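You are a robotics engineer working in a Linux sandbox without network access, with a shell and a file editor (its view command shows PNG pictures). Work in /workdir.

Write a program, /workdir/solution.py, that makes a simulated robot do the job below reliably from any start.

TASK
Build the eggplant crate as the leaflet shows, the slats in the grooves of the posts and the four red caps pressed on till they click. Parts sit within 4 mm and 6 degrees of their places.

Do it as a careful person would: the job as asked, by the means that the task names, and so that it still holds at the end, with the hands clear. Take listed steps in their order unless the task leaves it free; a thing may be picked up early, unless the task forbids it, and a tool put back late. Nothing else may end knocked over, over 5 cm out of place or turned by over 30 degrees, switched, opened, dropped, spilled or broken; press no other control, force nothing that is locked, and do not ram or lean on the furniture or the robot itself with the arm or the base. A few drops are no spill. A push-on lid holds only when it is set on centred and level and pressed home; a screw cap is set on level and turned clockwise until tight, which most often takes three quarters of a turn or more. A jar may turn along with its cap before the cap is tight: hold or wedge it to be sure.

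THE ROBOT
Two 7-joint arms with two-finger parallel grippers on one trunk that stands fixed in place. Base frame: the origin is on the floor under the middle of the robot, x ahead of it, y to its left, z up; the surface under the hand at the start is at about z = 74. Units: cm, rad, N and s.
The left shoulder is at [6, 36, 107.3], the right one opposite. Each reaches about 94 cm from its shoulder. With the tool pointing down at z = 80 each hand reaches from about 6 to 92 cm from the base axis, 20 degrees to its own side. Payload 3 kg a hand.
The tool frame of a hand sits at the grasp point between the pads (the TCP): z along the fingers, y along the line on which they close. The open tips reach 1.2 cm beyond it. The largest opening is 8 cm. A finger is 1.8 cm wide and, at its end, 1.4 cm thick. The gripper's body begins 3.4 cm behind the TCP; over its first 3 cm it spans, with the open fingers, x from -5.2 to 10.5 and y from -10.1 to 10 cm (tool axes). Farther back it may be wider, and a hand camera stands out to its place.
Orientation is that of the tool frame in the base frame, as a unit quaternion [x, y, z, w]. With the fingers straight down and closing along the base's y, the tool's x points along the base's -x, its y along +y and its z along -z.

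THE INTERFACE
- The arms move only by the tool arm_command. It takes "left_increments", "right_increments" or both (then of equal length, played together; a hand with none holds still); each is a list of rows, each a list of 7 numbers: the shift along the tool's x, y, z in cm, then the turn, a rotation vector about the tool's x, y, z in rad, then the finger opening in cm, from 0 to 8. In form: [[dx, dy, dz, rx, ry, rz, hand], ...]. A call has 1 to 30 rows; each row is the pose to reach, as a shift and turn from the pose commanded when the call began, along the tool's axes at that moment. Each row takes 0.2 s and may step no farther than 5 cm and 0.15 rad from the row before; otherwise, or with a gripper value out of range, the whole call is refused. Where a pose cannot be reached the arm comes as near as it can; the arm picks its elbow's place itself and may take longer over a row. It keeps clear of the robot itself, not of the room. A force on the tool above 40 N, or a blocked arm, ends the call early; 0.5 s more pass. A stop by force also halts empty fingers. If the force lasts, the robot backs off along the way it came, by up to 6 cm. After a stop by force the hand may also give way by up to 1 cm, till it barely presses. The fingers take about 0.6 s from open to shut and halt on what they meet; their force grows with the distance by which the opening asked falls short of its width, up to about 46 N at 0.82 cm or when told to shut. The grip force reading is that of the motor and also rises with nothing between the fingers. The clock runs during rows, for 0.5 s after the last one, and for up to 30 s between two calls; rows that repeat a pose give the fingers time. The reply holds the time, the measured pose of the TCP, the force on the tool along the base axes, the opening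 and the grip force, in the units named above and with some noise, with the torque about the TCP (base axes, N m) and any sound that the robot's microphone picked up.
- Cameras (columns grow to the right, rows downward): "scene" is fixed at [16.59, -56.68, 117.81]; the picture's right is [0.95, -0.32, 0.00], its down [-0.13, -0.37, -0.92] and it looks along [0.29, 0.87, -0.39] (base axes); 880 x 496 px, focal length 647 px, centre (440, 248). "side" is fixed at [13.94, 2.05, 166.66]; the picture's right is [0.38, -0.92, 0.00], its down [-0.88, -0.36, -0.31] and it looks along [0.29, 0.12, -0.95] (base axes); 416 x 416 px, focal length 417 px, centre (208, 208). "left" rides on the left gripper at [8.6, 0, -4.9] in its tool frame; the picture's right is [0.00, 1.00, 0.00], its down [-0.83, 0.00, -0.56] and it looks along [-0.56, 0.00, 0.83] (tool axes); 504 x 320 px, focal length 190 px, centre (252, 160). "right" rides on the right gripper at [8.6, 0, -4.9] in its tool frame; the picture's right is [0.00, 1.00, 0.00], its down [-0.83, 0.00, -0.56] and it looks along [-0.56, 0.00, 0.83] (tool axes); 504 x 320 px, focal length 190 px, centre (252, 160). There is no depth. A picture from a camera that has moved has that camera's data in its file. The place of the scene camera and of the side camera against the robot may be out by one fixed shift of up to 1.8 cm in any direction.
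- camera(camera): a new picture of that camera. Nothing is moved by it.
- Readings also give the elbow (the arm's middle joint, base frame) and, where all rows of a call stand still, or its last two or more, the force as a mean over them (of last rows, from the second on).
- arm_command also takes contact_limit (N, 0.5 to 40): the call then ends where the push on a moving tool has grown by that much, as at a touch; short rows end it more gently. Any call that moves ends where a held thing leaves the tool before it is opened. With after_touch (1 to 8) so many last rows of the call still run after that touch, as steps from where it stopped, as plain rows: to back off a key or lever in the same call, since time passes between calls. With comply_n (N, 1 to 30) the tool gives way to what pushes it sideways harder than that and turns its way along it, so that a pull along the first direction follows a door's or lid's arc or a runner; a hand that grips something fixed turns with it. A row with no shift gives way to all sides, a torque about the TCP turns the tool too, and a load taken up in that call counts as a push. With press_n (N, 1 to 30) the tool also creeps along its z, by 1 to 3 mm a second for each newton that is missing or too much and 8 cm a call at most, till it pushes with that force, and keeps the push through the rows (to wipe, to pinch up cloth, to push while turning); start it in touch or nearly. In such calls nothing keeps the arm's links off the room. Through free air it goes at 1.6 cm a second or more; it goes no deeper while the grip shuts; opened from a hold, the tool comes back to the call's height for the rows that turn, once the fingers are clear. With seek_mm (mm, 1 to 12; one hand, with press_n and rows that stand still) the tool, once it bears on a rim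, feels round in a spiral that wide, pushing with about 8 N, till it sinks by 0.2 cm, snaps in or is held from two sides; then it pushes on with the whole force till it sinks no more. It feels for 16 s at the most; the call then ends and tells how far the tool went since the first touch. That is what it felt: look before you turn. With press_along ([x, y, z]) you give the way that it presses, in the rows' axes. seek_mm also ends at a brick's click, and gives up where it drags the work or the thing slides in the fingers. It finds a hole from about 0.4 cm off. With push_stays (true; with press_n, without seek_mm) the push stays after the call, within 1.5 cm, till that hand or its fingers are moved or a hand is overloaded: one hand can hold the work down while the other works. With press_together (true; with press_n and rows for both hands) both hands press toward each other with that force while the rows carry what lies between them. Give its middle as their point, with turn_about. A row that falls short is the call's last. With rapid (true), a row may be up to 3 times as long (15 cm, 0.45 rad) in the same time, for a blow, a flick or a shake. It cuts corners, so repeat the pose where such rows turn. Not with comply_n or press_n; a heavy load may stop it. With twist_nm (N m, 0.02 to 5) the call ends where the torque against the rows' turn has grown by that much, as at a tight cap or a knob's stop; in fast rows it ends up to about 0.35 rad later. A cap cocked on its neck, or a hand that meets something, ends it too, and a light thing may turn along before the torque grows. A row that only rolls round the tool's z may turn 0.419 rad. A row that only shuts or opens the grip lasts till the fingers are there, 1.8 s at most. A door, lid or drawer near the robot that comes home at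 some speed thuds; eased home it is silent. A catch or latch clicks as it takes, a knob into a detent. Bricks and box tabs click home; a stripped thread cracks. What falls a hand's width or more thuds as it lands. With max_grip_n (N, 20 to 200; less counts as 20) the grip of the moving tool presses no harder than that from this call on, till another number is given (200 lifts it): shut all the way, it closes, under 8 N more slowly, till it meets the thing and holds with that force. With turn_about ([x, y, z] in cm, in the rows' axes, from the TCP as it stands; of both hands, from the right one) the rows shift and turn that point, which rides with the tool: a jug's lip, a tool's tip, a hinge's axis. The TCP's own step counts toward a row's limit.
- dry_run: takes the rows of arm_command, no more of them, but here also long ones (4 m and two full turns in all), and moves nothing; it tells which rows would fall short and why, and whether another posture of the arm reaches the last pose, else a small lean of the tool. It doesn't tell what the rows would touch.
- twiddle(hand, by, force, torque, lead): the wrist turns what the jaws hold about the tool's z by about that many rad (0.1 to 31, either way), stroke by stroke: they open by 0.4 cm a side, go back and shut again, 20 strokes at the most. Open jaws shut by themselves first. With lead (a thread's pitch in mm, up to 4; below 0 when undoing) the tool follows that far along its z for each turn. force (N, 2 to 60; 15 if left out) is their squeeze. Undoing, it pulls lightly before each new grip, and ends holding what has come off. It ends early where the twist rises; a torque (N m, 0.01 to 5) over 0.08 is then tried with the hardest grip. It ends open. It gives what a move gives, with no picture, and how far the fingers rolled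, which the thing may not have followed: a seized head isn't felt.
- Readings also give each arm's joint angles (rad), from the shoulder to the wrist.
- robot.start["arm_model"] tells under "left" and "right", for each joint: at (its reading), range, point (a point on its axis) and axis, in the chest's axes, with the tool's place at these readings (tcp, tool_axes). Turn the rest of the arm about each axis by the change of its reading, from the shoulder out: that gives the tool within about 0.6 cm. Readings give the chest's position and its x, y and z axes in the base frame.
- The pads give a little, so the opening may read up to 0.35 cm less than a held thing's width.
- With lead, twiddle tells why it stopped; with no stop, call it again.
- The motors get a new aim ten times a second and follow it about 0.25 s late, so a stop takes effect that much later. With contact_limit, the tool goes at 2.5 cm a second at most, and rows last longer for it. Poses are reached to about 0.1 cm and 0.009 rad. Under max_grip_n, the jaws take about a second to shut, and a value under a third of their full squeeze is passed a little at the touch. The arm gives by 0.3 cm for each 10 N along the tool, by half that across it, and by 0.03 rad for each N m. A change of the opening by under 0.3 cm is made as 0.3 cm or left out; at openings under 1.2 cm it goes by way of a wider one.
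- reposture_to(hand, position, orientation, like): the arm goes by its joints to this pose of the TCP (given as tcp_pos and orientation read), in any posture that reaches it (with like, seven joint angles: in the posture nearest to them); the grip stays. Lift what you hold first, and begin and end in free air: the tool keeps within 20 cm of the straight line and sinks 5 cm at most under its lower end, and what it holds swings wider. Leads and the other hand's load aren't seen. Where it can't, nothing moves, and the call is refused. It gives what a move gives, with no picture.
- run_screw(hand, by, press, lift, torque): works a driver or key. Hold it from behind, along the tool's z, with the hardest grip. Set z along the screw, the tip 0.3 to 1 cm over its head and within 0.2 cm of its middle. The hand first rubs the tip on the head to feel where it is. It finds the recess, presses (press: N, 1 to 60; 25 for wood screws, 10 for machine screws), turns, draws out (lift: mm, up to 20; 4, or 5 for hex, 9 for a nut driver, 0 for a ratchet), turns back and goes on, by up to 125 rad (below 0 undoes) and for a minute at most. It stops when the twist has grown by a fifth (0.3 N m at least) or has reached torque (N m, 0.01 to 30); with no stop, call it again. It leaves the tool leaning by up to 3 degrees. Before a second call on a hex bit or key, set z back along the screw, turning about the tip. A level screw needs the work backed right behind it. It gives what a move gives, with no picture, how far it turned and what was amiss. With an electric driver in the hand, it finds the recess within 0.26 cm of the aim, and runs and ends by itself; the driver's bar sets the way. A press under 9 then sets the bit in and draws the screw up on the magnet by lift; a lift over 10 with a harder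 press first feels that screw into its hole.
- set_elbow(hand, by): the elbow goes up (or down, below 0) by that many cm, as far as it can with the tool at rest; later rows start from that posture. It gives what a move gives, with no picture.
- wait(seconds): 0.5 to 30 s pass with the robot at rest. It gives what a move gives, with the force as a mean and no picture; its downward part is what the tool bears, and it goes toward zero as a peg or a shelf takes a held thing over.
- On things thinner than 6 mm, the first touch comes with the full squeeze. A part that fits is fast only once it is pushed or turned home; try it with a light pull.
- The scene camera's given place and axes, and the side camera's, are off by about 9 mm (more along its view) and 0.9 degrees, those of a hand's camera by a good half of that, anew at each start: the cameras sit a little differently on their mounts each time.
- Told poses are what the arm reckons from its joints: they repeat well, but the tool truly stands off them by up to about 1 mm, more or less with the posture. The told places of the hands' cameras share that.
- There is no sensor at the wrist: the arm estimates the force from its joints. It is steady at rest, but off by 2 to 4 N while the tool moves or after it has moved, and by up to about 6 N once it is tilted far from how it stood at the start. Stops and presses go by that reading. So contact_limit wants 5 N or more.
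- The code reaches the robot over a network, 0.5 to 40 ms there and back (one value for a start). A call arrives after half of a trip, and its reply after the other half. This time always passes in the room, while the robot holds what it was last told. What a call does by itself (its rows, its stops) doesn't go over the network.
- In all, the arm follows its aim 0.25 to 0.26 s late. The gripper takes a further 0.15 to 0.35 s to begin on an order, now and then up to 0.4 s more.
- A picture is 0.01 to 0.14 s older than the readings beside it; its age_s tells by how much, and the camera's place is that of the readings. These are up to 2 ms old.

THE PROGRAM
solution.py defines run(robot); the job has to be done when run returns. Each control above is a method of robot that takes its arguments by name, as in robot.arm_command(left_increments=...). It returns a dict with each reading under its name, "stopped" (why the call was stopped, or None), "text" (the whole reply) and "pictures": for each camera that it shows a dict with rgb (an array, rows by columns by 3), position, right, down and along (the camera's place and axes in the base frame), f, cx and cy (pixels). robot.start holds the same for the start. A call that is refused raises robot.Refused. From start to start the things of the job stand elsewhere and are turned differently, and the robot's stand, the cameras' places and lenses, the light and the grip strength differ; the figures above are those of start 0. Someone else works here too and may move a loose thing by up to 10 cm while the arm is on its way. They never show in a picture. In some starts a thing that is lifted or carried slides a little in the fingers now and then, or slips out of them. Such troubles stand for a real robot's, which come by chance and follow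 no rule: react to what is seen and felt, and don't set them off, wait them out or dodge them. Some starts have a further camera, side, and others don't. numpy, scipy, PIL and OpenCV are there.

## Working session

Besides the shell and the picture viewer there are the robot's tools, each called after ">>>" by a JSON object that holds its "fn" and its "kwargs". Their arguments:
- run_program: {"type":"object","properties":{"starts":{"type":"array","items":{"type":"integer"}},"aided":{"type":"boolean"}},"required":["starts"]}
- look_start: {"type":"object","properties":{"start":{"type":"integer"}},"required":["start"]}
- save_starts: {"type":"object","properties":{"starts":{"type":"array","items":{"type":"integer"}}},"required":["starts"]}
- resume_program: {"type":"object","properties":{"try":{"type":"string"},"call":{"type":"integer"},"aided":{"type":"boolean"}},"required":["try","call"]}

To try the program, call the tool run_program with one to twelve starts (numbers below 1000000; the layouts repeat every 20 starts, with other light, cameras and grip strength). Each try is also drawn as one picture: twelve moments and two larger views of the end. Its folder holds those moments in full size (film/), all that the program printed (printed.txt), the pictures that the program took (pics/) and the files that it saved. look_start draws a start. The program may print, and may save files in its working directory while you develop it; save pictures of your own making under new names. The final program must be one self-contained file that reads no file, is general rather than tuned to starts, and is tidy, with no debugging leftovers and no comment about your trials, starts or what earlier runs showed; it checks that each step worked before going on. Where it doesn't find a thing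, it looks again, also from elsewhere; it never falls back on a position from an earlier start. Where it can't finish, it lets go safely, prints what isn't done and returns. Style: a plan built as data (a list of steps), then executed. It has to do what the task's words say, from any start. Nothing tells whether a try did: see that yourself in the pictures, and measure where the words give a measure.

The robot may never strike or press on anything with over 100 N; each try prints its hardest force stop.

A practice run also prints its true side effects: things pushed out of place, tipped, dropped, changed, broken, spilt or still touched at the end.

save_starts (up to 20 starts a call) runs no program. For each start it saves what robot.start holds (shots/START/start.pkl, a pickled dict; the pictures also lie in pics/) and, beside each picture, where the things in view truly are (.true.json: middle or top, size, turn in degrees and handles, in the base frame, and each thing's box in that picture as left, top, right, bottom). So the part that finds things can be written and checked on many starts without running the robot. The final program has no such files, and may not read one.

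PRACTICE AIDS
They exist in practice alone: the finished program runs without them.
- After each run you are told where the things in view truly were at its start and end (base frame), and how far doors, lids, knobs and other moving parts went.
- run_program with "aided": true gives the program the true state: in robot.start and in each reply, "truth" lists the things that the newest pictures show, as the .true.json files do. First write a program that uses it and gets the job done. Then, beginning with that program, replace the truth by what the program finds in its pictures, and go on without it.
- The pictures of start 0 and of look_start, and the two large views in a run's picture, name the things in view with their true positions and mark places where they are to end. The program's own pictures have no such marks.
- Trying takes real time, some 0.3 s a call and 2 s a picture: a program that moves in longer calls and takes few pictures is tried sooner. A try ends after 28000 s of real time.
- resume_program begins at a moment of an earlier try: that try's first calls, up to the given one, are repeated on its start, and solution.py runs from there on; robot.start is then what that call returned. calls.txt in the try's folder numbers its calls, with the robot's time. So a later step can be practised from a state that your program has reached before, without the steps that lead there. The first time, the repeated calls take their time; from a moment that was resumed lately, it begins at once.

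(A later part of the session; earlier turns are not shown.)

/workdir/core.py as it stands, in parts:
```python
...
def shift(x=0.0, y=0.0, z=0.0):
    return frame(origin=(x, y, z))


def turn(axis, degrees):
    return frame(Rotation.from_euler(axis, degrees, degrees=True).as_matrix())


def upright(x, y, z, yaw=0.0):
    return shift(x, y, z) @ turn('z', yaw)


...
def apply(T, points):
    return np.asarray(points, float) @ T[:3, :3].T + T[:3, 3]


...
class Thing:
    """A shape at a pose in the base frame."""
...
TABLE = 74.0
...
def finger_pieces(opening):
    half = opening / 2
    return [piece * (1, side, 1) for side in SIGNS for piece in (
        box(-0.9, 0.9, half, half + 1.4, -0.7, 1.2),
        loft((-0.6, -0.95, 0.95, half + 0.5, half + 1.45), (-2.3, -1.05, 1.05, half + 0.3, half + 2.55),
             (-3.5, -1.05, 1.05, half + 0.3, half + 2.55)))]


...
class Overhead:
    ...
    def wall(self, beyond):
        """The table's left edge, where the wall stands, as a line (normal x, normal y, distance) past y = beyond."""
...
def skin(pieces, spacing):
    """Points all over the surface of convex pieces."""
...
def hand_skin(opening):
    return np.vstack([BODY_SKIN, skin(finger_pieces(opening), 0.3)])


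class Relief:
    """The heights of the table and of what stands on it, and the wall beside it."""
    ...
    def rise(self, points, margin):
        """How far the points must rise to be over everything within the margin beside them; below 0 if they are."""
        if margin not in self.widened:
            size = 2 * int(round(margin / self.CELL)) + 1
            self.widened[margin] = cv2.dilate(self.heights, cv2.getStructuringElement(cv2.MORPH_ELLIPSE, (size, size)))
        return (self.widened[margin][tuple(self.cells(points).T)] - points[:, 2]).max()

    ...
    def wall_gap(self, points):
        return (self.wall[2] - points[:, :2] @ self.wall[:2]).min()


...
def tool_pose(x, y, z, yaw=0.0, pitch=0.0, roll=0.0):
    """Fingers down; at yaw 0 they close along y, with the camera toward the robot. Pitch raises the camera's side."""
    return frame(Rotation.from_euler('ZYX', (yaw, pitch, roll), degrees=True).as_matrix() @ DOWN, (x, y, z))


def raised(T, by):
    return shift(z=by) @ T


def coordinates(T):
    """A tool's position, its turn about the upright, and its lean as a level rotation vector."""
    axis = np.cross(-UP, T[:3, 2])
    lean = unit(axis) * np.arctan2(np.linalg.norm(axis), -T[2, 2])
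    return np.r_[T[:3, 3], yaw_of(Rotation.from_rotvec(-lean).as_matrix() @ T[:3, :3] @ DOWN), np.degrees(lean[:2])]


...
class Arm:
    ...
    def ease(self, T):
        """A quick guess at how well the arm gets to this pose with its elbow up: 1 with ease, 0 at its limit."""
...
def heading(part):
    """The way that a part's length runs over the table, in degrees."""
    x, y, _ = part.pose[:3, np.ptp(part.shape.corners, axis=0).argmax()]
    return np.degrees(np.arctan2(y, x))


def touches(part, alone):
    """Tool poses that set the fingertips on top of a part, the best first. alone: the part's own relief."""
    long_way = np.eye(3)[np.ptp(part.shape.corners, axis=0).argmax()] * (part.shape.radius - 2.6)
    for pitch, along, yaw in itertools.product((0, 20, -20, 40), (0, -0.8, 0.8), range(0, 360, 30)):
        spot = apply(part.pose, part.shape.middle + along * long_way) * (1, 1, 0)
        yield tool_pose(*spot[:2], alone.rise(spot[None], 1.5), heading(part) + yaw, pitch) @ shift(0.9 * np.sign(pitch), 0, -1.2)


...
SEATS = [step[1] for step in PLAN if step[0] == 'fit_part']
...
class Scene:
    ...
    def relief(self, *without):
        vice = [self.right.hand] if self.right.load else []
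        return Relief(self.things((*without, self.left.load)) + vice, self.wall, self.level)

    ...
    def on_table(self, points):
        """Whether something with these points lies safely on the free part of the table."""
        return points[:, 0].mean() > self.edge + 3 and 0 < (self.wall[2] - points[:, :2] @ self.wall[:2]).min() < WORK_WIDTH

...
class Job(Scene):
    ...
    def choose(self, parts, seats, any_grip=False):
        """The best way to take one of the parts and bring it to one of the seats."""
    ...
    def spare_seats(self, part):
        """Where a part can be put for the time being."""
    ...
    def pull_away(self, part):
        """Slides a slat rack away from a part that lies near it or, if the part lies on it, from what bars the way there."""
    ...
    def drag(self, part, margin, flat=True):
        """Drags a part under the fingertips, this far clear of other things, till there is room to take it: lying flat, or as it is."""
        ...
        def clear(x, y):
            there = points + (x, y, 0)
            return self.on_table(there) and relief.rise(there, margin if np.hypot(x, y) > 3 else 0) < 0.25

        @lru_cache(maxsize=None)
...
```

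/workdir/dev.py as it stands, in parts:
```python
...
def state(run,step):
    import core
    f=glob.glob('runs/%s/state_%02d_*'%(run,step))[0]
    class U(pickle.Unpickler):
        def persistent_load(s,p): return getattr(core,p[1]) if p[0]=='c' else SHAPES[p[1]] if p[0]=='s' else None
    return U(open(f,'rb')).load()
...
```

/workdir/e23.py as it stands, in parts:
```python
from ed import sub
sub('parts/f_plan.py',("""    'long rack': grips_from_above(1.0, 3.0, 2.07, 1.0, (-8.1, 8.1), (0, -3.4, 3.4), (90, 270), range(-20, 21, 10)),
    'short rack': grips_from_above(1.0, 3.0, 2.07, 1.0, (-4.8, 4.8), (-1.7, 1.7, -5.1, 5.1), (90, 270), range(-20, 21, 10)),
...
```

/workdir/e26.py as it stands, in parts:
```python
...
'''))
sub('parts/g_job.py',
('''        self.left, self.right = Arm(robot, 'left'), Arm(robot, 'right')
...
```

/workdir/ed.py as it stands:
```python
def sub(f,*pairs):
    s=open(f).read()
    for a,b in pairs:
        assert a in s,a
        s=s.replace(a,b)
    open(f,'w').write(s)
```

>>> {"fn": "run_program", "kwargs": {"starts": [146,147,148,149,150,151,152,153,154,155,157,158], "aided": false}}

```text
start 146: the program ran to its end; ended at 900 s after 454 calls; force stops 0; side effects: none; picture: runs/036_start146/film.png
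truly, at the start (base frame, cm): crate floor middle [53.4, 14.7, 75.6], turned -84.0 degrees; corner post middle [38.0, 23.9, 80.1], turned -93.0 degrees; corner post middle [37.7, 18.5, 80.1], turned -3.0 degrees; corner post middle [37.5, 13.1, 80.1], turned -93.0 degrees; corner post middle [37.2, 7.7, 80.1], turned 177.0 degrees; long slat middle [50.8, 44.9, 77.0], turned -8.0 degrees; short slat middle [48.3, -4.7, 77.0], turned 25.0 degrees; long slat middle [50.3, 41.5, 77.0], turned -8.0 degrees; short slat middle [49.7, -7.7, 77.0], turned 25.0 degrees; long slat middle [49.9, 38.2, 77.0], turned -8.0 degrees; short slat middle [51.2, -10.8, 77.0], turned 25.0 degrees; long slat middle [49.4, 34.8, 77.0], turned -8.0 degrees; short slat middle [52.7, -13.9, 77.0], turned 25.0 degrees; divider middle [54.1, -16.9, 78.9], turned 25.0 degrees; corner cap middle [33.6, 36.0, 74.8], turned 34.0 degrees; corner cap middle [29.0, 14.7, 75.1], turned -6.0 degrees
truly, at the end (base frame, cm): crate floor middle [53.4, 14.6, 75.6], turned -84.0 degrees; corner post middle [46.3, 23.3, 80.0], turned -84.0 degrees; corner post middle [48.3, 4.4, 80.0], turned 6.0 degrees; corner post middle [58.6, 24.7, 80.0], turned -174.0 degrees; corner post middle [60.7, 5.8, 80.0], turned 97.0 degrees; long slat middle [47.3, 13.8, 82.4], turned -84.0 degrees; short slat middle [54.5, 5.1, 78.0], turned 6.0 degrees; long slat middle [59.6, 15.2, 78.0], turned -84.0 degrees; short slat middle [52.4, 24.0, 78.0], turned 6.0 degrees; long slat middle [47.3, 13.8, 78.0], turned -84.0 degrees; short slat middle [54.5, 5.1, 82.4], turned 6.0 degrees; long slat middle [59.6, 15.2, 82.4], turned -84.0 degrees; short slat middle [52.4, 24.0, 82.4], turned 6.0 degrees; divider middle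 [53.4, 14.5, 79.9], turned 6.0 degrees; corner cap middle [46.3, 23.3, 85.6], turned 6.0 degrees; corner cap middle [60.7, 5.8, 85.6], turned 7.0 degrees

start 147: the program ran to its end; ended at 837 s after 415 calls; force stops 0; side effects: none; picture: runs/036_start147/film.png
truly, at the start (base frame, cm): crate floor middle [52.2, 19.3, 75.6], turned 178.0 degrees; corner post middle [36.5, 23.8, 80.1], turned -90.0 degrees; corner post middle [36.5, 18.4, 80.1], turned 0.0 degrees; corner post middle [36.5, 13.0, 80.1], turned -90.0 degrees; corner post middle [36.5, 7.6, 80.1], turned -180.0 degrees; long slat middle [43.8, 42.2, 77.0], turned -1.0 degrees; short slat middle [51.4, -2.0, 77.0], turned -2.0 degrees; long slat middle [43.7, 38.8, 77.0], turned -1.0 degrees; short slat middle [51.3, -5.4, 77.0], turned -2.0 degrees; long slat middle [43.7, 35.4, 77.0], turned -1.0 degrees; short slat middle [51.2, -8.8, 77.0], turned -2.0 degrees; long slat middle [43.6, 32.0, 77.0], turned -1.0 degrees; short slat middle [51.1, -12.2, 77.0], turned -2.0 degrees; divider middle [51.0, -15.6, 78.9], turned -2.0 degrees; corner cap middle [32.4, 48.1, 74.8], turned -174.0 degrees; corner cap middle [30.6, 34.7, 74.8], turned -12.0 degrees
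truly, at the end (base frame, cm): crate floor middle [52.3, 19.3, 75.6], turned 178.0 degrees; corner post middle [43.0, 25.7, 80.0], turned -91.0 degrees; corner post middle [62.0, 25.2, 80.0], turned 178.0 degrees; corner post middle [42.6, 13.3, 80.0], turned -2.0 degrees; corner post middle [61.7, 12.7, 80.0], turned 88.0 degrees; long slat middle [52.6, 25.5, 78.0], turned -2.0 degrees; short slat middle [42.9, 19.5, 78.0], turned -92.0 degrees; long slat middle [52.2, 13.0, 78.0], turned -2.0 degrees; short slat middle [61.8, 19.0, 78.0], turned -92.0 degrees; long slat middle [52.6, 25.4, 82.4], turned -2.0 degrees; short slat middle [42.9, 19.5, 82.4], turned 88.0 degrees; long slat middle [52.2, 13.0, 82.4], turned -2.0 degrees; short slat middle [61.8, 18.9, 82.4], turned 88.0 degrees; divider middle [52.4, 19.2, 79.9], turned -92.0 degrees; corner cap middle [62.0, 25.2, 85.6], turned 179.0 degrees; corner cap middle [61.7, 12.7, 85.6], turned -1.0 degrees

start 148: the program ran to its end; ended at 857 s after 433 calls; force stops 0; side effects: none; picture: runs/036_start148/film.png
truly, at the start (base frame, cm): crate floor middle [72.6, 14.5, 75.6], turned -88.0 degrees; corner post middle [56.0, 23.9, 80.1], turned -94.0 degrees; corner post middle [55.6, 18.6, 80.1], turned -4.0 degrees; corner post middle [55.3, 13.2, 80.1], turned -94.0 degrees; corner post middle [55.0, 7.8, 80.1], turned 176.0 degrees; long slat middle [65.8, 41.4, 77.0], turned 1.0 degrees; short slat middle [74.8, -0.6, 77.0], turned -7.0 degrees; long slat middle [65.9, 38.0, 77.0], turned 1.0 degrees; short slat middle [74.4, -4.0, 77.0], turned -7.0 degrees; long slat middle [65.9, 34.6, 77.0], turned 1.0 degrees; short slat middle [74.0, -7.4, 77.0], turned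 -7.0 degrees; long slat middle [66.0, 31.2, 77.0], turned 1.0 degrees; short slat middle [73.6, -10.8, 77.0], turned -7.0 degrees; divider middle [73.2, -14.1, 78.9], turned -7.0 degrees; corner cap middle [76.6, 48.4, 74.8], turned -167.0 degrees; corner cap middle [50.5, 6.9, 75.2], turned 98.0 degrees
truly, at the end (base frame, cm): crate floor middle [73.0, 14.6, 75.6], turned -88.0 degrees; corner post middle [66.4, 23.9, 80.0], turned -87.0 degrees; corner post middle [67.2, 4.9, 80.0], turned 2.0 degrees; corner post middle [78.8, 24.4, 80.0], turned -178.0 degrees; corner post middle [79.6, 5.3, 80.0], turned 92.0 degrees; long slat middle [79.2, 14.9, 78.0], turned -88.0 degrees; short slat middle [73.5, 5.1, 78.0], turned 2.0 degrees; long slat middle [66.9, 14.3, 78.0], turned -88.0 degrees; short slat middle [72.7, 24.2, 78.0], turned 2.0 degrees; long slat middle [66.9, 14.4, 82.4], turned -88.0 degrees; short slat middle [72.7, 24.2, 82.4], turned 3.0 degrees; long slat middle [79.2, 14.9, 82.4], turned -88.0 degrees; short slat middle [73.5, 5.2, 82.4], turned 2.0 degrees; divider middle [73.1, 14.7, 79.9], turned 2.0 degrees; corner cap middle [66.4, 23.9, 85.6], turned -177.0 degrees; corner cap middle [67.2, 4.9, 85.6], turned 92.0 degrees

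start 149: the program ran to its end; ended at 910 s after 431 calls; force stops 0; side effects: none; picture: runs/036_start149/film.png
truly, at the start (base frame, cm): crate floor middle [69.6, 24.8, 75.6], turned -97.0 degrees; corner post middle [52.1, 33.5, 80.1], turned -90.0 degrees; corner post middle [52.2, 28.1, 80.1], turned 0.0 degrees; corner post middle [52.2, 22.7, 80.1], turned -90.0 degrees; corner post middle [52.3, 17.3, 80.1], turned -180.0 degrees; long slat middle [60.0, 55.5, 77.0], turned 7.0 degrees; short slat middle [56.7, 9.7, 77.0], turned 0.0 degrees; long slat middle [60.4, 52.1, 77.0], turned 7.0 degrees; short slat middle [56.7, 6.3, 77.0], turned 0.0 degrees; long slat middle [60.8, 48.7, 77.0], turned 7.0 degrees; short slat middle [56.7, 2.9, 77.0], turned 0.0 degrees; long slat middle [61.2, 45.4, 77.0], turned 7.0 degrees; short slat middle [56.7, -0.5, 77.0], turned 0.0 degrees; divider middle [56.7, -3.9, 78.9], turned 0.0 degrees; corner cap middle [44.6, 46.4, 74.8], turned 55.0 degrees; corner cap middle [45.1, 32.4, 75.2], turned 38.0 degrees
truly, at the end (base frame, cm): crate floor middle [70.2, 25.2, 75.6], turned -97.0 degrees; corner post middle [65.3, 35.4, 80.0], turned -97.0 degrees; corner post middle [62.9, 16.5, 80.0], turned -7.0 degrees; corner post middle [77.6, 33.8, 80.0], turned 173.0 degrees; corner post middle [75.2, 14.9, 80.0], turned 83.0 degrees; long slat middle [64.1, 26.1, 82.4], turned -97.0 degrees; short slat middle [69.1, 15.8, 78.0], turned -7.0 degrees; long slat middle [76.4, 24.3, 78.0], turned -97.0 degrees; short slat middle [71.5, 34.6, 78.0], turned -7.0 degrees; long slat middle [76.4, 24.4, 82.4], turned -98.0 degrees; short slat middle [69.1, 15.8, 82.4], turned -7.0 degrees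; long slat middle [64.1, 26.0, 78.0], turned -97.0 degrees; short slat middle [71.6, 34.6, 82.4], turned -7.0 degrees; divider middle [70.2, 25.1, 79.9], turned -8.0 degrees; corner cap middle [77.6, 33.8, 85.6], turned 83.0 degrees; corner cap middle [65.3, 35.4, 85.6], turned 83.0 degrees

start 150: the program ran to its end; ended at 1218 s after 618 calls; force stops 0; side effects: none; picture: runs/036_start150/film.png
truly, at the start (base frame, cm): crate floor middle [49.2, 14.4, 75.6], turned -86.0 degrees; corner post middle [36.8, 23.3, 80.1], turned -90.0 degrees; corner post middle [36.8, 17.9, 80.1], turned 0.0 degrees; corner post middle [36.8, 12.5, 80.1], turned -90.0 degrees; corner post middle [36.8, 7.1, 80.1], turned 180.0 degrees; long slat middle [46.6, 46.6, 77.0], turned 9.0 degrees; short slat middle [52.2, -3.5, 77.0], turned 32.0 degrees; long slat middle [47.1, 43.2, 77.0], turned 9.0 degrees; short slat middle [54.0, -6.4, 77.0], turned 32.0 degrees; long slat middle [47.7, 39.9, 77.0], turned 9.0 degrees; short slat middle [55.8, -9.3, 77.0], turned 32.0 degrees; long slat middle [48.2, 36.5, 77.0], turned 9.0 degrees; short slat middle [57.6, -12.2, 77.0], turned 32.0 degrees; divider middle [59.3, -15.1, 78.9], turned 32.0 degrees; corner cap middle [26.8, 13.8, 75.0], turned 45.0 degrees; corner cap middle [33.6, 43.1, 74.8], turned 85.0 degrees
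truly, at the end (base frame, cm): crate floor middle [48.8, 14.3, 75.6], turned -88.0 degrees; corner post middle [54.6, 24.1, 80.0], turned 180.0 degrees; corner post middle [43.0, 4.5, 80.0], turned 3.0 degrees; corner post middle [42.2, 23.6, 80.0], turned -88.0 degrees; corner post middle [55.4, 5.0, 80.0], turned 92.0 degrees; long slat middle [42.6, 14.2, 82.4], turned -87.0 degrees; short slat middle [49.2, 4.8, 78.0], turned 2.0 degrees; long slat middle [55.0, 14.5, 82.4], turned -87.0 degrees; short slat middle [48.3, 23.9, 78.0], turned 2.0 degrees; long slat middle [42.6, 14.1, 78.0], turned -87.0 degrees; short slat middle [48.3, 23.9, 82.4], turned 2.0 degrees; long slat middle [55.0, 14.5, 78.0], turned -87.0 degrees; short slat middle [49.3, 4.8, 82.4], turned 2.0 degrees; divider middle [48.8, 14.4, 79.9], turned 2.0 degrees; corner cap middle [54.6, 24.1, 85.6], turned 91.0 degrees; corner cap middle [27.8, 49.8, 74.8], turned 80.0 degrees
Mishap: the cap is not where it was
Mishap: no cap can be brought to its place
Mishap: no cap can be brought to its place
Mishap: no cap can be brought to its place
Mishap: no cap can be brought to its place
Mishap: no cap can be brought to its place
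Mishap: no cap can be brought to its place
Mishap: no cap can be brought to its place
Mishap: no cap can be brought to its place
Mishap: no cap can be brought to its place
Not done: cap

start 151: the program ran to its end; ended at 920 s after 454 calls; force stops 0; side effects: none; picture: runs/036_start151/film.png
truly, at the start (base frame, cm): crate floor middle [68.2, 20.0, 75.6], turned -98.0 degrees; corner post middle [54.3, 27.0, 80.1], turned -88.0 degrees; corner post middle [54.4, 21.6, 80.1], turned 2.0 degrees; corner post middle [54.6, 16.2, 80.1], turned -88.0 degrees; corner post middle [54.7, 10.8, 80.1], turned -178.0 degrees; long slat middle [64.9, 48.3, 77.0], turned 20.0 degrees; short slat middle [66.6, 0.9, 77.0], turned 20.0 degrees; long slat middle [66.0, 45.1, 77.0], turned 20.0 degrees; short slat middle [67.7, -2.3, 77.0], turned 20.0 degrees; long slat middle [67.2, 41.9, 77.0], turned 20.0 degrees; short slat middle [68.9, -5.5, 77.0], turned 20.0 degrees; long slat middle [68.3, 38.7, 77.0], turned 20.0 degrees; short slat middle [70.1, -8.7, 77.0], turned 20.0 degrees; divider middle [71.3, -11.9, 78.9], turned 20.0 degrees; corner cap middle [49.8, -5.4, 74.8], turned 35.0 degrees; corner cap middle [50.1, 33.7, 74.8], turned 18.0 degrees
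truly, at the end (base frame, cm): crate floor middle [68.3, 20.1, 75.6], turned -98.0 degrees; corner post middle [73.2, 9.9, 80.0], turned 82.0 degrees; corner post middle [60.9, 11.6, 80.0], turned -8.0 degrees; corner post middle [63.5, 30.4, 80.0], turned -98.0 degrees; corner post middle [75.8, 28.8, 80.0], turned 172.0 degrees; long slat middle [74.5, 19.4, 82.4], turned -98.0 degrees; short slat middle [69.7, 29.6, 78.0], turned 173.0 degrees; long slat middle [62.2, 21.0, 82.4], turned -98.0 degrees; short slat middle [67.0, 10.8, 78.0], turned -8.0 degrees; long slat middle [62.2, 21.0, 78.0], turned -98.0 degrees; short slat middle [66.9, 10.8, 82.4], turned 172.0 degrees; long slat middle [74.5, 19.4, 78.0], turned -97.0 degrees; short slat middle [69.6, 29.6, 82.4], turned 173.0 degrees; divider middle [68.3, 20.1, 79.9], turned 173.0 degrees; corner cap middle [75.8, 28.8, 85.6], turned -8.0 degrees; corner cap middle [63.5, 30.4, 85.6], turned -8.0 degrees

start 152: the program ran to its end; ended at 965 s after 493 calls; force stops 0; side effects: none; picture: runs/036_start152/film.png
truly, at the start (base frame, cm): crate floor middle [51.0, 17.0, 75.6], turned -89.0 degrees; corner post middle [36.5, 24.3, 80.1], turned -85.0 degrees; corner post middle [36.9, 18.9, 80.1], turned 5.0 degrees; corner post middle [37.4, 13.5, 80.1], turned -85.0 degrees; corner post middle [37.8, 8.1, 80.1], turned -175.0 degrees; long slat middle [46.3, 45.4, 77.0], turned -21.0 degrees; short slat middle [46.2, -4.9, 77.0], turned 27.0 degrees; long slat middle [45.0, 42.3, 77.0], turned -21.0 degrees; short slat middle [47.7, -8.0, 77.0], turned 27.0 degrees; long slat middle [43.8, 39.1, 77.0], turned -21.0 degrees; short slat middle [49.3, -11.0, 77.0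], turned 27.0 degrees; long slat middle [42.5, 35.9, 77.0], turned -21.0 degrees; short slat middle [50.9, -14.0, 77.0], turned 27.0 degrees; divider middle [52.4, -17.0, 78.9], turned 27.0 degrees; corner cap middle [28.9, 34.8, 74.8], turned 59.0 degrees; corner cap middle [31.4, 18.4, 75.2], turned -85.0 degrees
truly, at the end (base frame, cm): crate floor middle [51.0, 17.0, 75.6], turned -89.0 degrees; corner post middle [44.6, 26.4, 80.0], turned -89.0 degrees; corner post middle [57.4, 7.7, 80.0], turned 91.0 degrees; corner post middle [45.1, 7.4, 80.0], turned 1.0 degrees; corner post middle [57.0, 26.7, 80.0], turned -179.0 degrees; long slat middle [44.8, 16.9, 82.4], turned -88.0 degrees; short slat middle [51.3, 7.6, 78.0], turned 1.0 degrees; long slat middle [57.2, 17.2, 82.4], turned -88.0 degrees; short slat middle [50.9, 26.6, 78.0], turned 1.0 degrees; long slat middle [44.8, 16.8, 78.0], turned -89.0 degrees; short slat middle [51.3, 7.6, 82.4], turned 1.0 degrees; long slat middle [57.2, 17.2, 78.0], turned -89.0 degrees; short slat middle [50.8, 26.5, 82.4], turned 1.0 degrees; divider middle [51.0, 17.0, 79.9], turned 1.0 degrees; corner cap middle [57.0, 26.7, 85.6], turned 1.0 degrees; corner cap middle [45.1, 7.4, 85.6], turned -89.0 degrees
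Mishap: the short slat slipped out of the fingers

start 153: the program ran to its end; ended at 833 s after 402 calls; force stops 0; side effects: none; picture: runs/036_start153/film.png
truly, at the start (base frame, cm): crate floor middle [65.4, 25.3, 75.6], turned -91.0 degrees; corner post middle [52.4, 35.2, 80.1], turned -94.0 degrees; corner post middle [52.1, 29.8, 80.1], turned -4.0 degrees; corner post middle [51.7, 24.4, 80.1], turned -94.0 degrees; corner post middle [51.3, 19.0, 80.1], turned 176.0 degrees; long slat middle [59.5, 51.8, 77.0], turned 0.0 degrees; short slat middle [55.0, 6.8, 77.0], turned 3.0 degrees; long slat middle [59.5, 48.4, 77.0], turned 0.0 degrees; short slat middle [55.1, 3.4, 77.0], turned 3.0 degrees; long slat middle [59.5, 45.0, 77.0], turned 0.0 degrees; short slat middle [55.3, 0.0, 77.0], turned 3.0 degrees; long slat middle [59.5, 41.6, 77.0], turned 0.0 degrees; short slat middle [55.5, -3.4, 77.0], turned 3.0 degrees; divider middle [55.7, -6.8, 78.9], turned 3.0 degrees; corner cap middle [56.2, 57.9, 74.8], turned -57.0 degrees; corner cap middle [50.3, 12.2, 74.8], turned 102.0 degrees
truly, at the end (base frame, cm): crate floor middle [65.5, 25.2, 75.6], turned -92.0 degrees; corner post middle [59.6, 34.9, 80.0], turned -92.0 degrees; corner post middle [59.0, 15.9, 80.0], turned -2.0 degrees; corner post middle [72.0, 34.5, 80.0], turned 178.0 degrees; corner post middle [71.4, 15.5, 80.0], turned 88.0 degrees; long slat middle [71.6, 25.0, 78.0], turned -92.0 degrees; short slat middle [65.1, 15.7, 78.0], turned -2.0 degrees; long slat middle [59.3, 25.5, 78.0], turned -92.0 degrees; short slat middle [65.8, 34.8, 78.0], turned -2.0 degrees; long slat middle [59.3, 25.5, 82.4], turned -92.0 degrees; short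 slat middle [65.2, 15.7, 82.4], turned -2.0 degrees; long slat middle [71.7, 25.0, 82.4], turned -92.0 degrees; short slat middle [65.8, 34.8, 82.4], turned -2.0 degrees; divider middle [65.4, 25.2, 79.9], turned -2.0 degrees; corner cap middle [59.6, 34.9, 85.6], turned -91.0 degrees; corner cap middle [72.0, 34.5, 85.6], turned 88.0 degrees

start 154: the program ran to its end; ended at 876 s after 424 calls; force stops 0; side effects: none; picture: runs/036_start154/film.png
truly, at the start (base frame, cm): crate floor middle [63.6, 16.4, 75.6], turned -87.0 degrees; corner post middle [50.8, 23.4, 80.1], turned -91.0 degrees; corner post middle [50.8, 18.0, 80.1], turned -1.0 degrees; corner post middle [50.7, 12.6, 80.1], turned -91.0 degrees; corner post middle [50.6, 7.2, 80.1], turned 179.0 degrees; long slat middle [58.3, 41.3, 77.0], turned 1.0 degrees; short slat middle [60.8, -4.3, 77.0], turned 19.0 degrees; long slat middle [58.4, 37.9, 77.0], turned 1.0 degrees; short slat middle [61.9, -7.5, 77.0], turned 19.0 degrees; long slat middle [58.4, 34.5, 77.0], turned 1.0 degrees; short slat middle [63.0, -10.7, 77.0], turned 19.0 degrees; long slat middle [58.5, 31.1, 77.0], turned 1.0 degrees; short slat middle [64.1, -13.9, 77.0], turned 19.0 degrees; divider middle [65.2, -17.2, 78.9], turned 19.0 degrees; corner cap middle [43.9, 32.6, 74.8], turned 151.0 degrees; corner cap middle [41.8, 24.3, 75.1], turned -118.0 degrees
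truly, at the end (base frame, cm): crate floor middle [63.7, 16.4, 75.6], turned -88.0 degrees; corner post middle [57.2, 25.6, 80.0], turned -87.0 degrees; corner post middle [57.9, 6.6, 80.0], turned 2.0 degrees; corner post middle [69.5, 26.2, 80.0], turned -177.0 degrees; corner post middle [70.4, 7.2, 80.0], turned 92.0 degrees; long slat middle [70.0, 16.6, 78.0], turned -88.0 degrees; short slat middle [64.2, 6.9, 78.0], turned 2.0 degrees; long slat middle [57.6, 16.2, 78.0], turned -88.0 degrees; short slat middle [63.4, 25.9, 78.0], turned 3.0 degrees; long slat middle [57.6, 16.2, 82.4], turned -88.0 degrees; short slat middle [64.2, 6.9, 82.4], turned 2.0 degrees; long slat middle [70.0, 16.6, 82.4], turned -88.0 degrees; short slat middle [63.4, 25.9, 82.4], turned -177.0 degrees; divider middle [63.9, 16.4, 79.9], turned -177.0 degrees; corner cap middle [69.5, 26.2, 85.6], turned -176.0 degrees; corner cap middle [57.2, 25.6, 85.6], turned -87.0 degrees

start 155: the program ran to its end; ended at 1944 s after 909 calls; force stops 0; side effects: none; picture: runs/036_start155/film.png
truly, at the start (base frame, cm): crate floor middle [62.0, 24.8, 75.6], turned -86.0 degrees; corner post middle [46.5, 33.8, 80.1], turned -90.0 degrees; corner post middle [46.5, 28.4, 80.1], turned 0.0 degrees; corner post middle [46.5, 23.0, 80.1], turned -90.0 degrees; corner post middle [46.5, 17.6, 80.1], turned -180.0 degrees; long slat middle [56.0, 51.5, 77.0], turned 1.0 degrees; short slat middle [55.9, 4.7, 77.0], turned -3.0 degrees; long slat middle [56.0, 48.1, 77.0], turned 1.0 degrees; short slat middle [55.7, 1.3, 77.0], turned -3.0 degrees; long slat middle [56.1, 44.7, 77.0], turned 1.0 degrees; short slat middle [55.5, -2.1, 77.0], turned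 -3.0 degrees; long slat middle [56.1, 41.3, 77.0], turned 1.0 degrees; short slat middle [55.3, -5.5, 77.0], turned -3.0 degrees; divider middle [55.1, -8.9, 78.9], turned -3.0 degrees; corner cap middle [41.2, 47.7, 74.8], turned -44.0 degrees; corner cap middle [54.7, 58.2, 74.8], turned 5.0 degrees
truly, at the end (base frame, cm): crate floor middle [62.3, 24.9, 75.6], turned -86.0 degrees; corner post middle [55.5, 33.9, 80.0], turned -86.0 degrees; corner post middle [56.8, 14.9, 80.0], turned 4.0 degrees; corner post middle [67.8, 34.8, 80.0], turned -174.0 degrees; corner post middle [69.2, 15.8, 80.0], turned 94.0 degrees; long slat middle [68.5, 25.2, 78.0], turned -86.0 degrees; short slat middle [63.0, 15.4, 78.0], turned 4.0 degrees; long slat middle [56.1, 24.3, 78.0], turned -86.0 degrees; short slat middle [61.6, 34.3, 78.0], turned 4.0 degrees; long slat middle [56.1, 24.4, 82.4], turned -86.0 degrees; short slat middle [63.0, 15.4, 82.4], turned 4.0 degrees; long slat middle [68.5, 25.2, 82.4], turned -86.0 degrees; short slat middle [61.6, 34.3, 82.4], turned 4.0 degrees; divider middle [62.3, 24.9, 79.9], turned 5.0 degrees; corner cap middle [67.8, 34.8, 85.6], turned 6.0 degrees; corner cap middle [55.5, 33.9, 85.6], turned 5.0 degrees
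Mishap: the cap slipped out of the fingers
Mishap: the cap does not go in
Mishap: the cap does not go in
Mishap: the cap does not go in
Mishap: the cap does not go in
Mishap: the cap is not where it was

start 157: the program ran to its end; ended at 1131 s after 567 calls; force stops 0; side effects: none; picture: runs/036_start157/film.png
truly, at the start (base frame, cm): crate floor middle [58.9, 15.5, 75.6], turned -92.0 degrees; corner post middle [46.5, 23.8, 80.1], turned -90.0 degrees; corner post middle [46.5, 18.4, 80.1], turned 0.0 degrees; corner post middle [46.5, 13.0, 80.1], turned -90.0 degrees; corner post middle [46.5, 7.6, 80.1], turned -180.0 degrees; long slat middle [55.8, 44.3, 77.0], turned 3.0 degrees; short slat middle [58.7, -0.8, 77.0], turned -10.0 degrees; long slat middle [55.9, 40.9, 77.0], turned 3.0 degrees; short slat middle [58.1, -4.2, 77.0], turned -10.0 degrees; long slat middle [56.1, 37.5, 77.0], turned 3.0 degrees; short slat middle [57.5, -7.5, 77.0], turned -10.0 degrees; long slat middle [56.2, 34.1, 77.0], turned 3.0 degrees; short slat middle [56.9, -10.8, 77.0], turned -10.0 degrees; divider middle [56.3, -14.2, 78.9], turned -10.0 degrees; corner cap middle [38.7, 31.5, 74.8], turned 159.0 degrees; corner cap middle [39.5, 43.1, 74.8], turned 138.0 degrees
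truly, at the end (base frame, cm): crate floor middle [59.2, 15.4, 75.6], turned -92.0 degrees; corner post middle [53.4, 25.2, 80.0], turned -91.0 degrees; corner post middle [52.6, 6.1, 80.0], turned -2.0 degrees; corner post middle [65.8, 24.7, 80.0], turned 178.0 degrees; corner post middle [65.0, 5.7, 80.0], turned 88.0 degrees; long slat middle [53.1, 15.6, 82.4], turned -92.0 degrees; short slat middle [58.9, 5.9, 78.0], turned -2.0 degrees; long slat middle [65.5, 15.2, 82.4], turned -92.0 degrees; short slat middle [59.6, 24.9, 78.0], turned -2.0 degrees; long slat middle [53.0, 15.6, 78.0], turned -92.0 degrees; short slat middle [58.9, 5.9, 82.4], turned -2.0 degrees; long slat middle [65.5, 15.2, 78.0], turned -92.0 degrees; short slat middle [59.6, 24.9, 82.4], turned -2.0 degrees; divider middle [59.3, 15.4, 79.9], turned -2.0 degrees; corner cap middle [65.8, 24.7, 85.6], turned 178.0 degrees; corner cap middle [53.4, 25.2, 85.6], turned -91.0 degrees
Mishap: the long slat slipped out of the fingers

start 158: the program ran to its end; ended at 879 s after 424 calls; force stops 0; side effects: none; picture: runs/036_start158/film.png
truly, at the start (base frame, cm): crate floor middle [66.0, 19.1, 75.6], turned -94.0 degrees; corner post middle [52.6, 29.1, 80.1], turned -96.0 degrees; corner post middle [52.1, 23.7, 80.1], turned -6.0 degrees; corner post middle [51.5, 18.3, 80.1], turned -96.0 degrees; corner post middle [51.0, 13.0, 80.1], turned 174.0 degrees; long slat middle [60.2, 50.7, 77.0], turned -6.0 degrees; short slat middle [50.5, 1.7, 77.0], turned 27.0 degrees; long slat middle [59.9, 47.3, 77.0], turned -6.0 degrees; short slat middle [52.1, -1.3, 77.0], turned 27.0 degrees; long slat middle [59.5, 44.0, 77.0], turned -6.0 degrees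; short slat middle [53.6, -4.4, 77.0], turned 27.0 degrees; long slat middle [59.2, 40.6, 77.0], turned -6.0 degrees; short slat middle [55.1, -7.4, 77.0], turned 27.0 degrees; divider middle [56.6, -10.4, 78.9], turned 27.0 degrees; corner cap middle [46.2, 31.2, 75.2], turned -60.0 degrees; corner cap middle [44.7, 22.6, 75.2], turned -28.0 degrees
truly, at the end (base frame, cm): crate floor middle [66.4, 19.0, 75.6], turned -94.0 degrees; corner post middle [72.0, 9.1, 80.0], turned 87.0 degrees; corner post middle [59.6, 9.9, 80.0], turned -4.0 degrees; corner post middle [60.8, 28.9, 80.0], turned -93.0 degrees; corner post middle [73.2, 28.1, 80.0], turned 176.0 degrees; long slat middle [72.6, 18.6, 82.4], turned -94.0 degrees; short slat middle [67.1, 28.4, 78.0], turned -4.0 degrees; long slat middle [60.2, 19.4, 82.4], turned -94.0 degrees; short slat middle [65.9, 9.5, 78.0], turned -4.0 degrees; long slat middle [72.6, 18.5, 78.0], turned -94.0 degrees; short slat middle [67.0, 28.5, 82.4], turned -4.0 degrees; long slat middle [60.2, 19.4, 78.0], turned -94.0 degrees; short slat middle [65.9, 9.5, 82.4], turned -4.0 degrees; divider middle [66.4, 19.0, 79.9], turned -3.0 degrees; corner cap middle [59.6, 9.9, 85.6], turned -94.0 degrees; corner cap middle [73.2, 28.1, 85.6], turned -4.0 degrees
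```

```bash
cd /workdir && ls -d runs/*_start{10,30,50,70,110,130,150} 2>/dev/null; ls runs/028_start*/ | grep state | head -3; ls runs/036_start155 | head; sed -n '380,520p' runs/036_start155/calls.txt | cut -c1-150 | grep -v -E 'dry_run' | awk '{printf "%s ", $0; if (NR%2==0) print ""}' | head -70
```

```text
runs/014_start10
runs/018_start50
runs/022_start70
runs/027_start110
runs/028_start130
runs/036_start150
state_00_call0.pkl
state_01_call46.pkl
state_02_call64.pkl
calls.txt
film
film.png
pics
printed.txt
solution.py
380 798.9 s camera 381 802.4 s arm_command 
382 804.3 s arm_command 383 806.3 s arm_command 
385 809.8 s arm_command 386 811.7 s arm_command 
388 816.9 s arm_command 389 816.9 s camera 
391 821.1 s arm_command 392 821.1 s camera 
394 826.9 s arm_command 395 827.0 s camera 
397 830.7 s arm_command 398 830.8 s camera 
400 836.6 s arm_command 401 836.6 s camera 
403 839.5 s arm_command 404 839.5 s camera 
406 852.6 s arm_command 407 852.7 s camera 
409 856.9 s arm_command 410 856.9 s camera 
412 862.7 s arm_command 413 862.7 s camera 
415 866.5 s arm_command 416 866.6 s camera 
418 871.6 s arm_command 419 873.2 s reposture_to 
421 876.8 s arm_command 422 876.8 s camera 
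423 880.2 s arm_command 424 882.0 s arm_command 
425 883.9 s arm_command 427 888.8 s arm_command 
428 889.1 s camera 429 889.4 s camera 
430 891.8 s arm_command 431 893.8 s arm_command 
432 910.9 s arm_command 433 913.7 s arm_command 
434 913.7 s camera 435 913.7 s camera 
437 916.2 s arm_command 438 916.4 s camera 
439 916.7 s camera 440 919.1 s arm_command 
441 921.1 s arm_command 442 938.2 s arm_command 
443 941.0 s arm_command 444 941.0 s camera 
445 941.0 s camera 447 943.5 s arm_command 
448 943.7 s camera 449 944.0 s camera 
450 946.3 s arm_command 451 948.2 s arm_command 
452 965.3 s arm_command 453 968.1 s arm_command 
454 968.1 s camera 455 968.1 s camera 
456 970.3 s arm_command 458 977.1 s arm_command 
459 979.9 s arm_command 460 980.0 s camera 
461 980.1 s camera 462 981.9 s arm_command 
463 983.9 s arm_command 464 985.6 s arm_command 
465 987.7 s arm_command 466 989.7 s arm_command 
468 995.3 s arm_command 469 995.3 s camera 
471 999.5 s arm_command 472 999.5 s camera 
474 1005.3 s arm_command 475 1005.3 s camera 
477 1009.1 s arm_command 478 1009.1 s camera 
480 1013.3 s arm_command 481 1013.4 s camera 
483 1020.0 s arm_command 484 1021.9 s arm_command 
485 1022.0 s camera 487 1024.8 s arm_command 
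488 1024.9 s camera 490 1033.3 s arm_command 
491 1033.3 s camera 492 1036.7 s arm_command 
493 1038.7 s arm_command 494 1040.6 s arm_command 
496 1047.0 s arm_command 497 1049.7 s arm_command 
499 1055.5 s arm_command 500 1055.5 s camera 
501 1055.9 s camera 502 1059.3 s arm_command 
503 1061.2 s arm_command 504 1078.3 s arm_command 
505 1081.1 s arm_command 506 1081.1 s camera 
507 1081.2 s camera 508 1086.5 s arm_command 
510 1088.5 s arm_command 512 1094.3 s arm_command 
513 1094.3 s camera 514 1094.7 s camera 
515 1097.0 s arm_command 516 1098.8 s arm_command 
517 1116.0 s arm_command 518 1118.7 s arm_command 
519 1118.8 s camera 520 1118.8 s camera 
```

View /workdir/runs/036_start150/film.png

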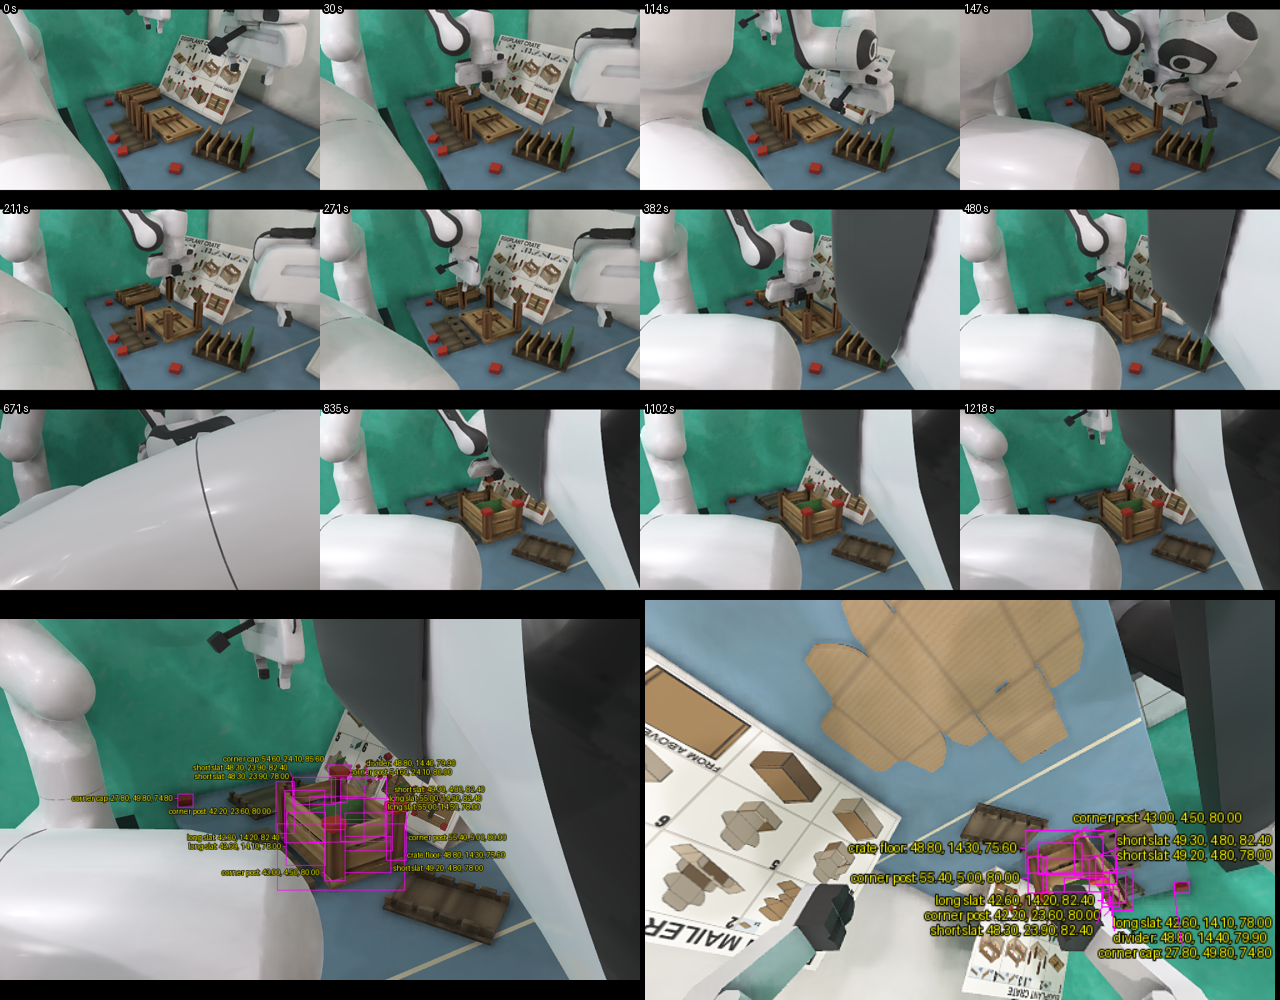

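```bash
cd /workdir && ls runs/028_start130 | grep state | tail -8; ls -d runs/028_* runs/033_* | tr '\n' ' '; cat > t88.py <<'E'
from dev import *
import sys
j=state(sys.argv[1],int(sys.argv[2]));j.left.chain.wall=j.right.chain.wall=j.wall;j.misses=[]
print('wall',j.wall.round(2),'edge',j.edge)
class Stop(Exception): pass
def travel(goal,*a,**k): j.goal=goal; raise Stop
j.left.travel=travel;j.right.retrace=lambda:None
caps=[p for p in j.parts if p.kind=='cap' and p not in j.seated.values()];cap=caps[-1]
j.parts=[p for p in j.parts if p not in caps[:-1]]
seat=[s for s in SEATS if s.name not in j.seated][-1]
def how():
    if j.choose([cap],[seat]).part: return 'G'
    c=j.choose([cap],[seat]+j.spare_seats(cap),True)
    if c.part: return 'L' if c.seat is seat else 'l'
    for name,f in (('D',lambda:j.drag(cap,0.5)),('P',lambda:j.pull_away(cap)),('d',lambda:j.drag(cap,0)),('a',lambda:j.drag(cap,0,False))):
        try:
            if f(): return name
        except Stop: return name
    return '-'
xs=eval(sys.argv[3]);gaps=eval(sys.argv[4])
for gap in gaps:
    row=[]
    for x in xs:
        s=''
        for yaw in (80,25,50):
            y=(j.wall[2]-gap-j.wall[0]*x)/j.wall[1]
            cap.pose=upright(x,y,TABLE,yaw)
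            s+='x' if j.relief(cap).rise(apply(cap.pose,cap.shape.points),0.1)>0.1 else how()
        row.append(s)
    print('gap %4.1f'%gap,' '.join(row),flush=True)
E
time python t88.py 028_start130 18 "(26,28,31,34,37)" "(2.3,3.2,4.5,6.5,9)" 2>&1 | tail
```

```text
state_12_call573.pkl
state_13_call593.pkl
state_14_call612.pkl
state_15_call622.pkl
state_16_call640.pkl
state_17_call659.pkl
state_18_call677.pkl
state_20_call696.pkl
runs/028_start112 runs/028_start113 runs/028_start114 runs/028_start115 runs/028_start116 runs/028_start117 runs/028_start118 runs/028_start119 runs/028_start123 runs/028_start125 runs/028_start127 runs/028_start130 runs/033_start129 runs/033_start133 runs/033_start136 runs/033_start137 runs/033_start138 runs/033_start139 runs/033_start140 runs/033_start141 runs/033_start142 runs/033_start143 runs/033_start144 runs/033_start145 wall [-0.    1.   53.21] edge 25.0
gap  2.3 --- --- --- PPP PPP
gap  3.2 --- -L- lL- LLl Lll
gap  4.5 lL- lGl lGl lGl xxx
gap  6.5 lLG lGG lGG lGG xxx
gap  9.0 lLG lGG lGG lLG xxx
real	1m36.106s
user	1m35.338s
sys	0m0.796s
```

```bash
cd /workdir && grep -n -A8 'def tool_pose' parts/a_geometry.py; cat > /tmp/e4.py <<'E'
import sys;sys.path.insert(0,'/workdir')
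from ed import sub
sub('parts/f_plan.py',
('''    for pitch, along, yaw in itertools.product((0, 20, -20, 40), (0, -0.8, 0.8), range(0, 360, 30)):
        spot = apply(part.pose, part.shape.middle + along * long_way) * (1, 1, 0)
        yield tool_pose(*spot[:2], alone.rise(spot[None], 1.5), heading(part) + yaw, pitch) @ shift(0.9 * np.sign(pitch), 0, -1.2)
''','''    yaws = [*np.arange(0, 360, 30) + heading(part), 90, -90]
    for roll, pitch, along, yaw in itertools.product((0, 20, -20), (0, 20, -20, 40), (0, -0.8, 0.8), yaws):
        spot = apply(part.pose, part.shape.middle + along * long_way) * (1, 1, 0)
        tips = tool_pose(*spot[:2], alone.rise(spot[None], 1.5), yaw, pitch) @ turn('x', roll)
        yield tips @ shift(0.9 * np.sign(pitch), -1.2 * np.sign(roll), -1.2)
'''))
sub('parts/g_job.py',
('''            return self.on_table(there) and relief.rise(there, margin if np.hypot(x, y) > 3 else 0) < 0.25
''','''            return self.on_table(there + (3 * (x > 0.5), 0, 0)) and relief.rise(there, margin if np.hypot(x, y) > 3 else 0) < 0.25
'''))
E
python /tmp/e4.py; python build.py; cat > /tmp/c.py <<'E'
import sys;sys.path.insert(0,'/workdir')
from core import *
p=Thing('cap',upright(30,40,TABLE));al=Relief([p],np.array([0,1,60.]))
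for k,T in enumerate(touches(p,al)):
    if k%42==0:
        pts=apply(T,skin(finger_pieces(0),0.1));m=pts[pts[:,2]<pts[:,2].min()+0.02].mean(0);print(np.round(coordinates(T)),m.round(2))
E
python /tmp/c.py; time python t88.py 028_start130 18 "(26,28,31,34,37)" "(1.8,2.3,3.2,4.5)" 2>&1 | tail
```

```text
[30. 40. 77.  0.  0. -0.] [30.02 40.   75.55]
[30. 40. 77.  0.  0. 20.] [29.98 40.   75.56]
[ 30.  40.  77.   0.   0. -20.] [30.   40.   75.55]
[30. 40. 77.  0.  0. 40.] [30.   40.   75.55]
[ 30.  39.  77.   0. -20.  -0.] [30.02 40.19 75.48]
[ 30.  39.  77.   4. -20.  19.] [29.98 40.19 75.49]
[ 30.  39.  77.  -4. -20. -19.] [30.02 40.17 75.49]
[ 30.  39.  77.   7. -22.  38.] [29.96 40.19 75.5 ]
[30. 41. 77.  0. 20. -0.] [30.02 39.81 75.48]
[30. 41. 77. -4. 20. 19.] [29.98 39.81 75.49]
[ 30.  41.  77.   4.  20. -19.] [30.02 39.83 75.49]
[30. 41. 77. -7. 22. 38.] [29.96 39.81 75.5 ]
wall [-0.    1.   53.21] edge 25.0
gap  1.8 --- --- --- PPP PPP
gap  2.3 --- --- --- PPP PPP
gap  3.2 --- -L- lL- LLl Lll
gap  4.5 lL- lGl lGl lGl xxx
real	2m13.684s
user	2m12.739s
sys	0m1.112s
```

```bash
cd /workdir && sed -i 's/-1.2 \* np.sign(roll)/-1.4 * np.sign(roll)/' parts/f_plan.py && python build.py && cat > t89.py <<'E'
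from dev import *
j=state('028_start130',18);j.left.chain.wall=j.right.chain.wall=j.wall;j.misses=[]
caps=[p for p in j.parts if p.kind=='cap' and p not in j.seated.values()];cap=caps[-1]
cap.pose=upright(27.8,49.8,TABLE,80);rel=j.relief(cap);arm=j.left
out=[]
for yaw,pitch,roll in itertools.product(range(-180,180,10),range(-50,51,10),(-30,-20,-10,0,10,20,30)):
    T=tool_pose(27.8,49.8,75.55,yaw,pitch)@turn('x',roll)@shift(0.9*np.sign(pitch),-1.4*np.sign(roll),-1.2)
    pts=apply(T,hand_skin(0))
    if rel.wall_gap(pts)>0.25 and rel.rise(pts,0.25)<-0.2: out.append((min(arm.ease(raised(T,h)) for h in (0,7,14)),min(arm.ease(raised(T,h)) for h in (0,4)),yaw,pitch,roll,rel.wall_gap(pts),rel.rise(pts,0.5)))
for o in sorted(out,reverse=True)[:14]: print(np.round(o,2))
print(len(out))
E
python t89.py; grep -n -B1 -A8 'def tool_pose\|^tool_pose' parts/*.py | head -20
```

```text
[  0.7    1.   -80.    50.    20.     0.94  -1.02]
[  0.47   1.   -60.    50.     0.     0.31  -1.55]
[  0.4    1.   -70.    50.    10.     1.13  -1.55]
[ 5.00e-02  8.20e-01 -9.00e+01  5.00e+01  2.00e+01  1.24e+00 -1.50e-01]
[-2.00e-02  8.30e-01 -6.00e+01  5.00e+01 -1.00e+01  1.20e+00 -1.55e+00]
[ -0.14   0.76 -50.    50.   -20.     1.32  -1.55]
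[ -0.16   0.69 -70.    50.     0.     1.17  -1.55]
[ -0.16   0.79 -40.    50.   -30.     1.5   -0.93]
[ -0.24   0.57 -80.    50.    10.     1.3   -1.33]
[  -0.33    0.46 -110.     40.     30.      0.27   -0.31]
[  -0.34    0.61 -110.     50.     30.      2.05   -0.26]
[ -0.36  -0.21  60.   -20.   -30.     0.41  -0.53]
[ -0.57   0.34 120.   -40.    10.     0.33  -0.73]
[  -0.63    0.34 -100.     50.     20.      1.61   -0.98]
120
parts/e_arm.py-86-
parts/e_arm.py:87:def tool_pose(x, y, z, yaw=0.0, pitch=0.0, roll=0.0):
parts/e_arm.py-88-    """Fingers down; at yaw 0 they close along y, with the camera toward the robot. Pitch raises the camera's side."""
parts/e_arm.py-89-    return frame(Rotation.from_euler('ZYX', (yaw, pitch, roll), degrees=True).as_matrix() @ DOWN, (x, y, z))
parts/e_arm.py-90-
parts/e_arm.py-91-
parts/e_arm.py-92-def raised(T, by):
parts/e_arm.py-93-    return shift(z=by) @ T
parts/e_arm.py-94-
parts/e_arm.py-95-
```

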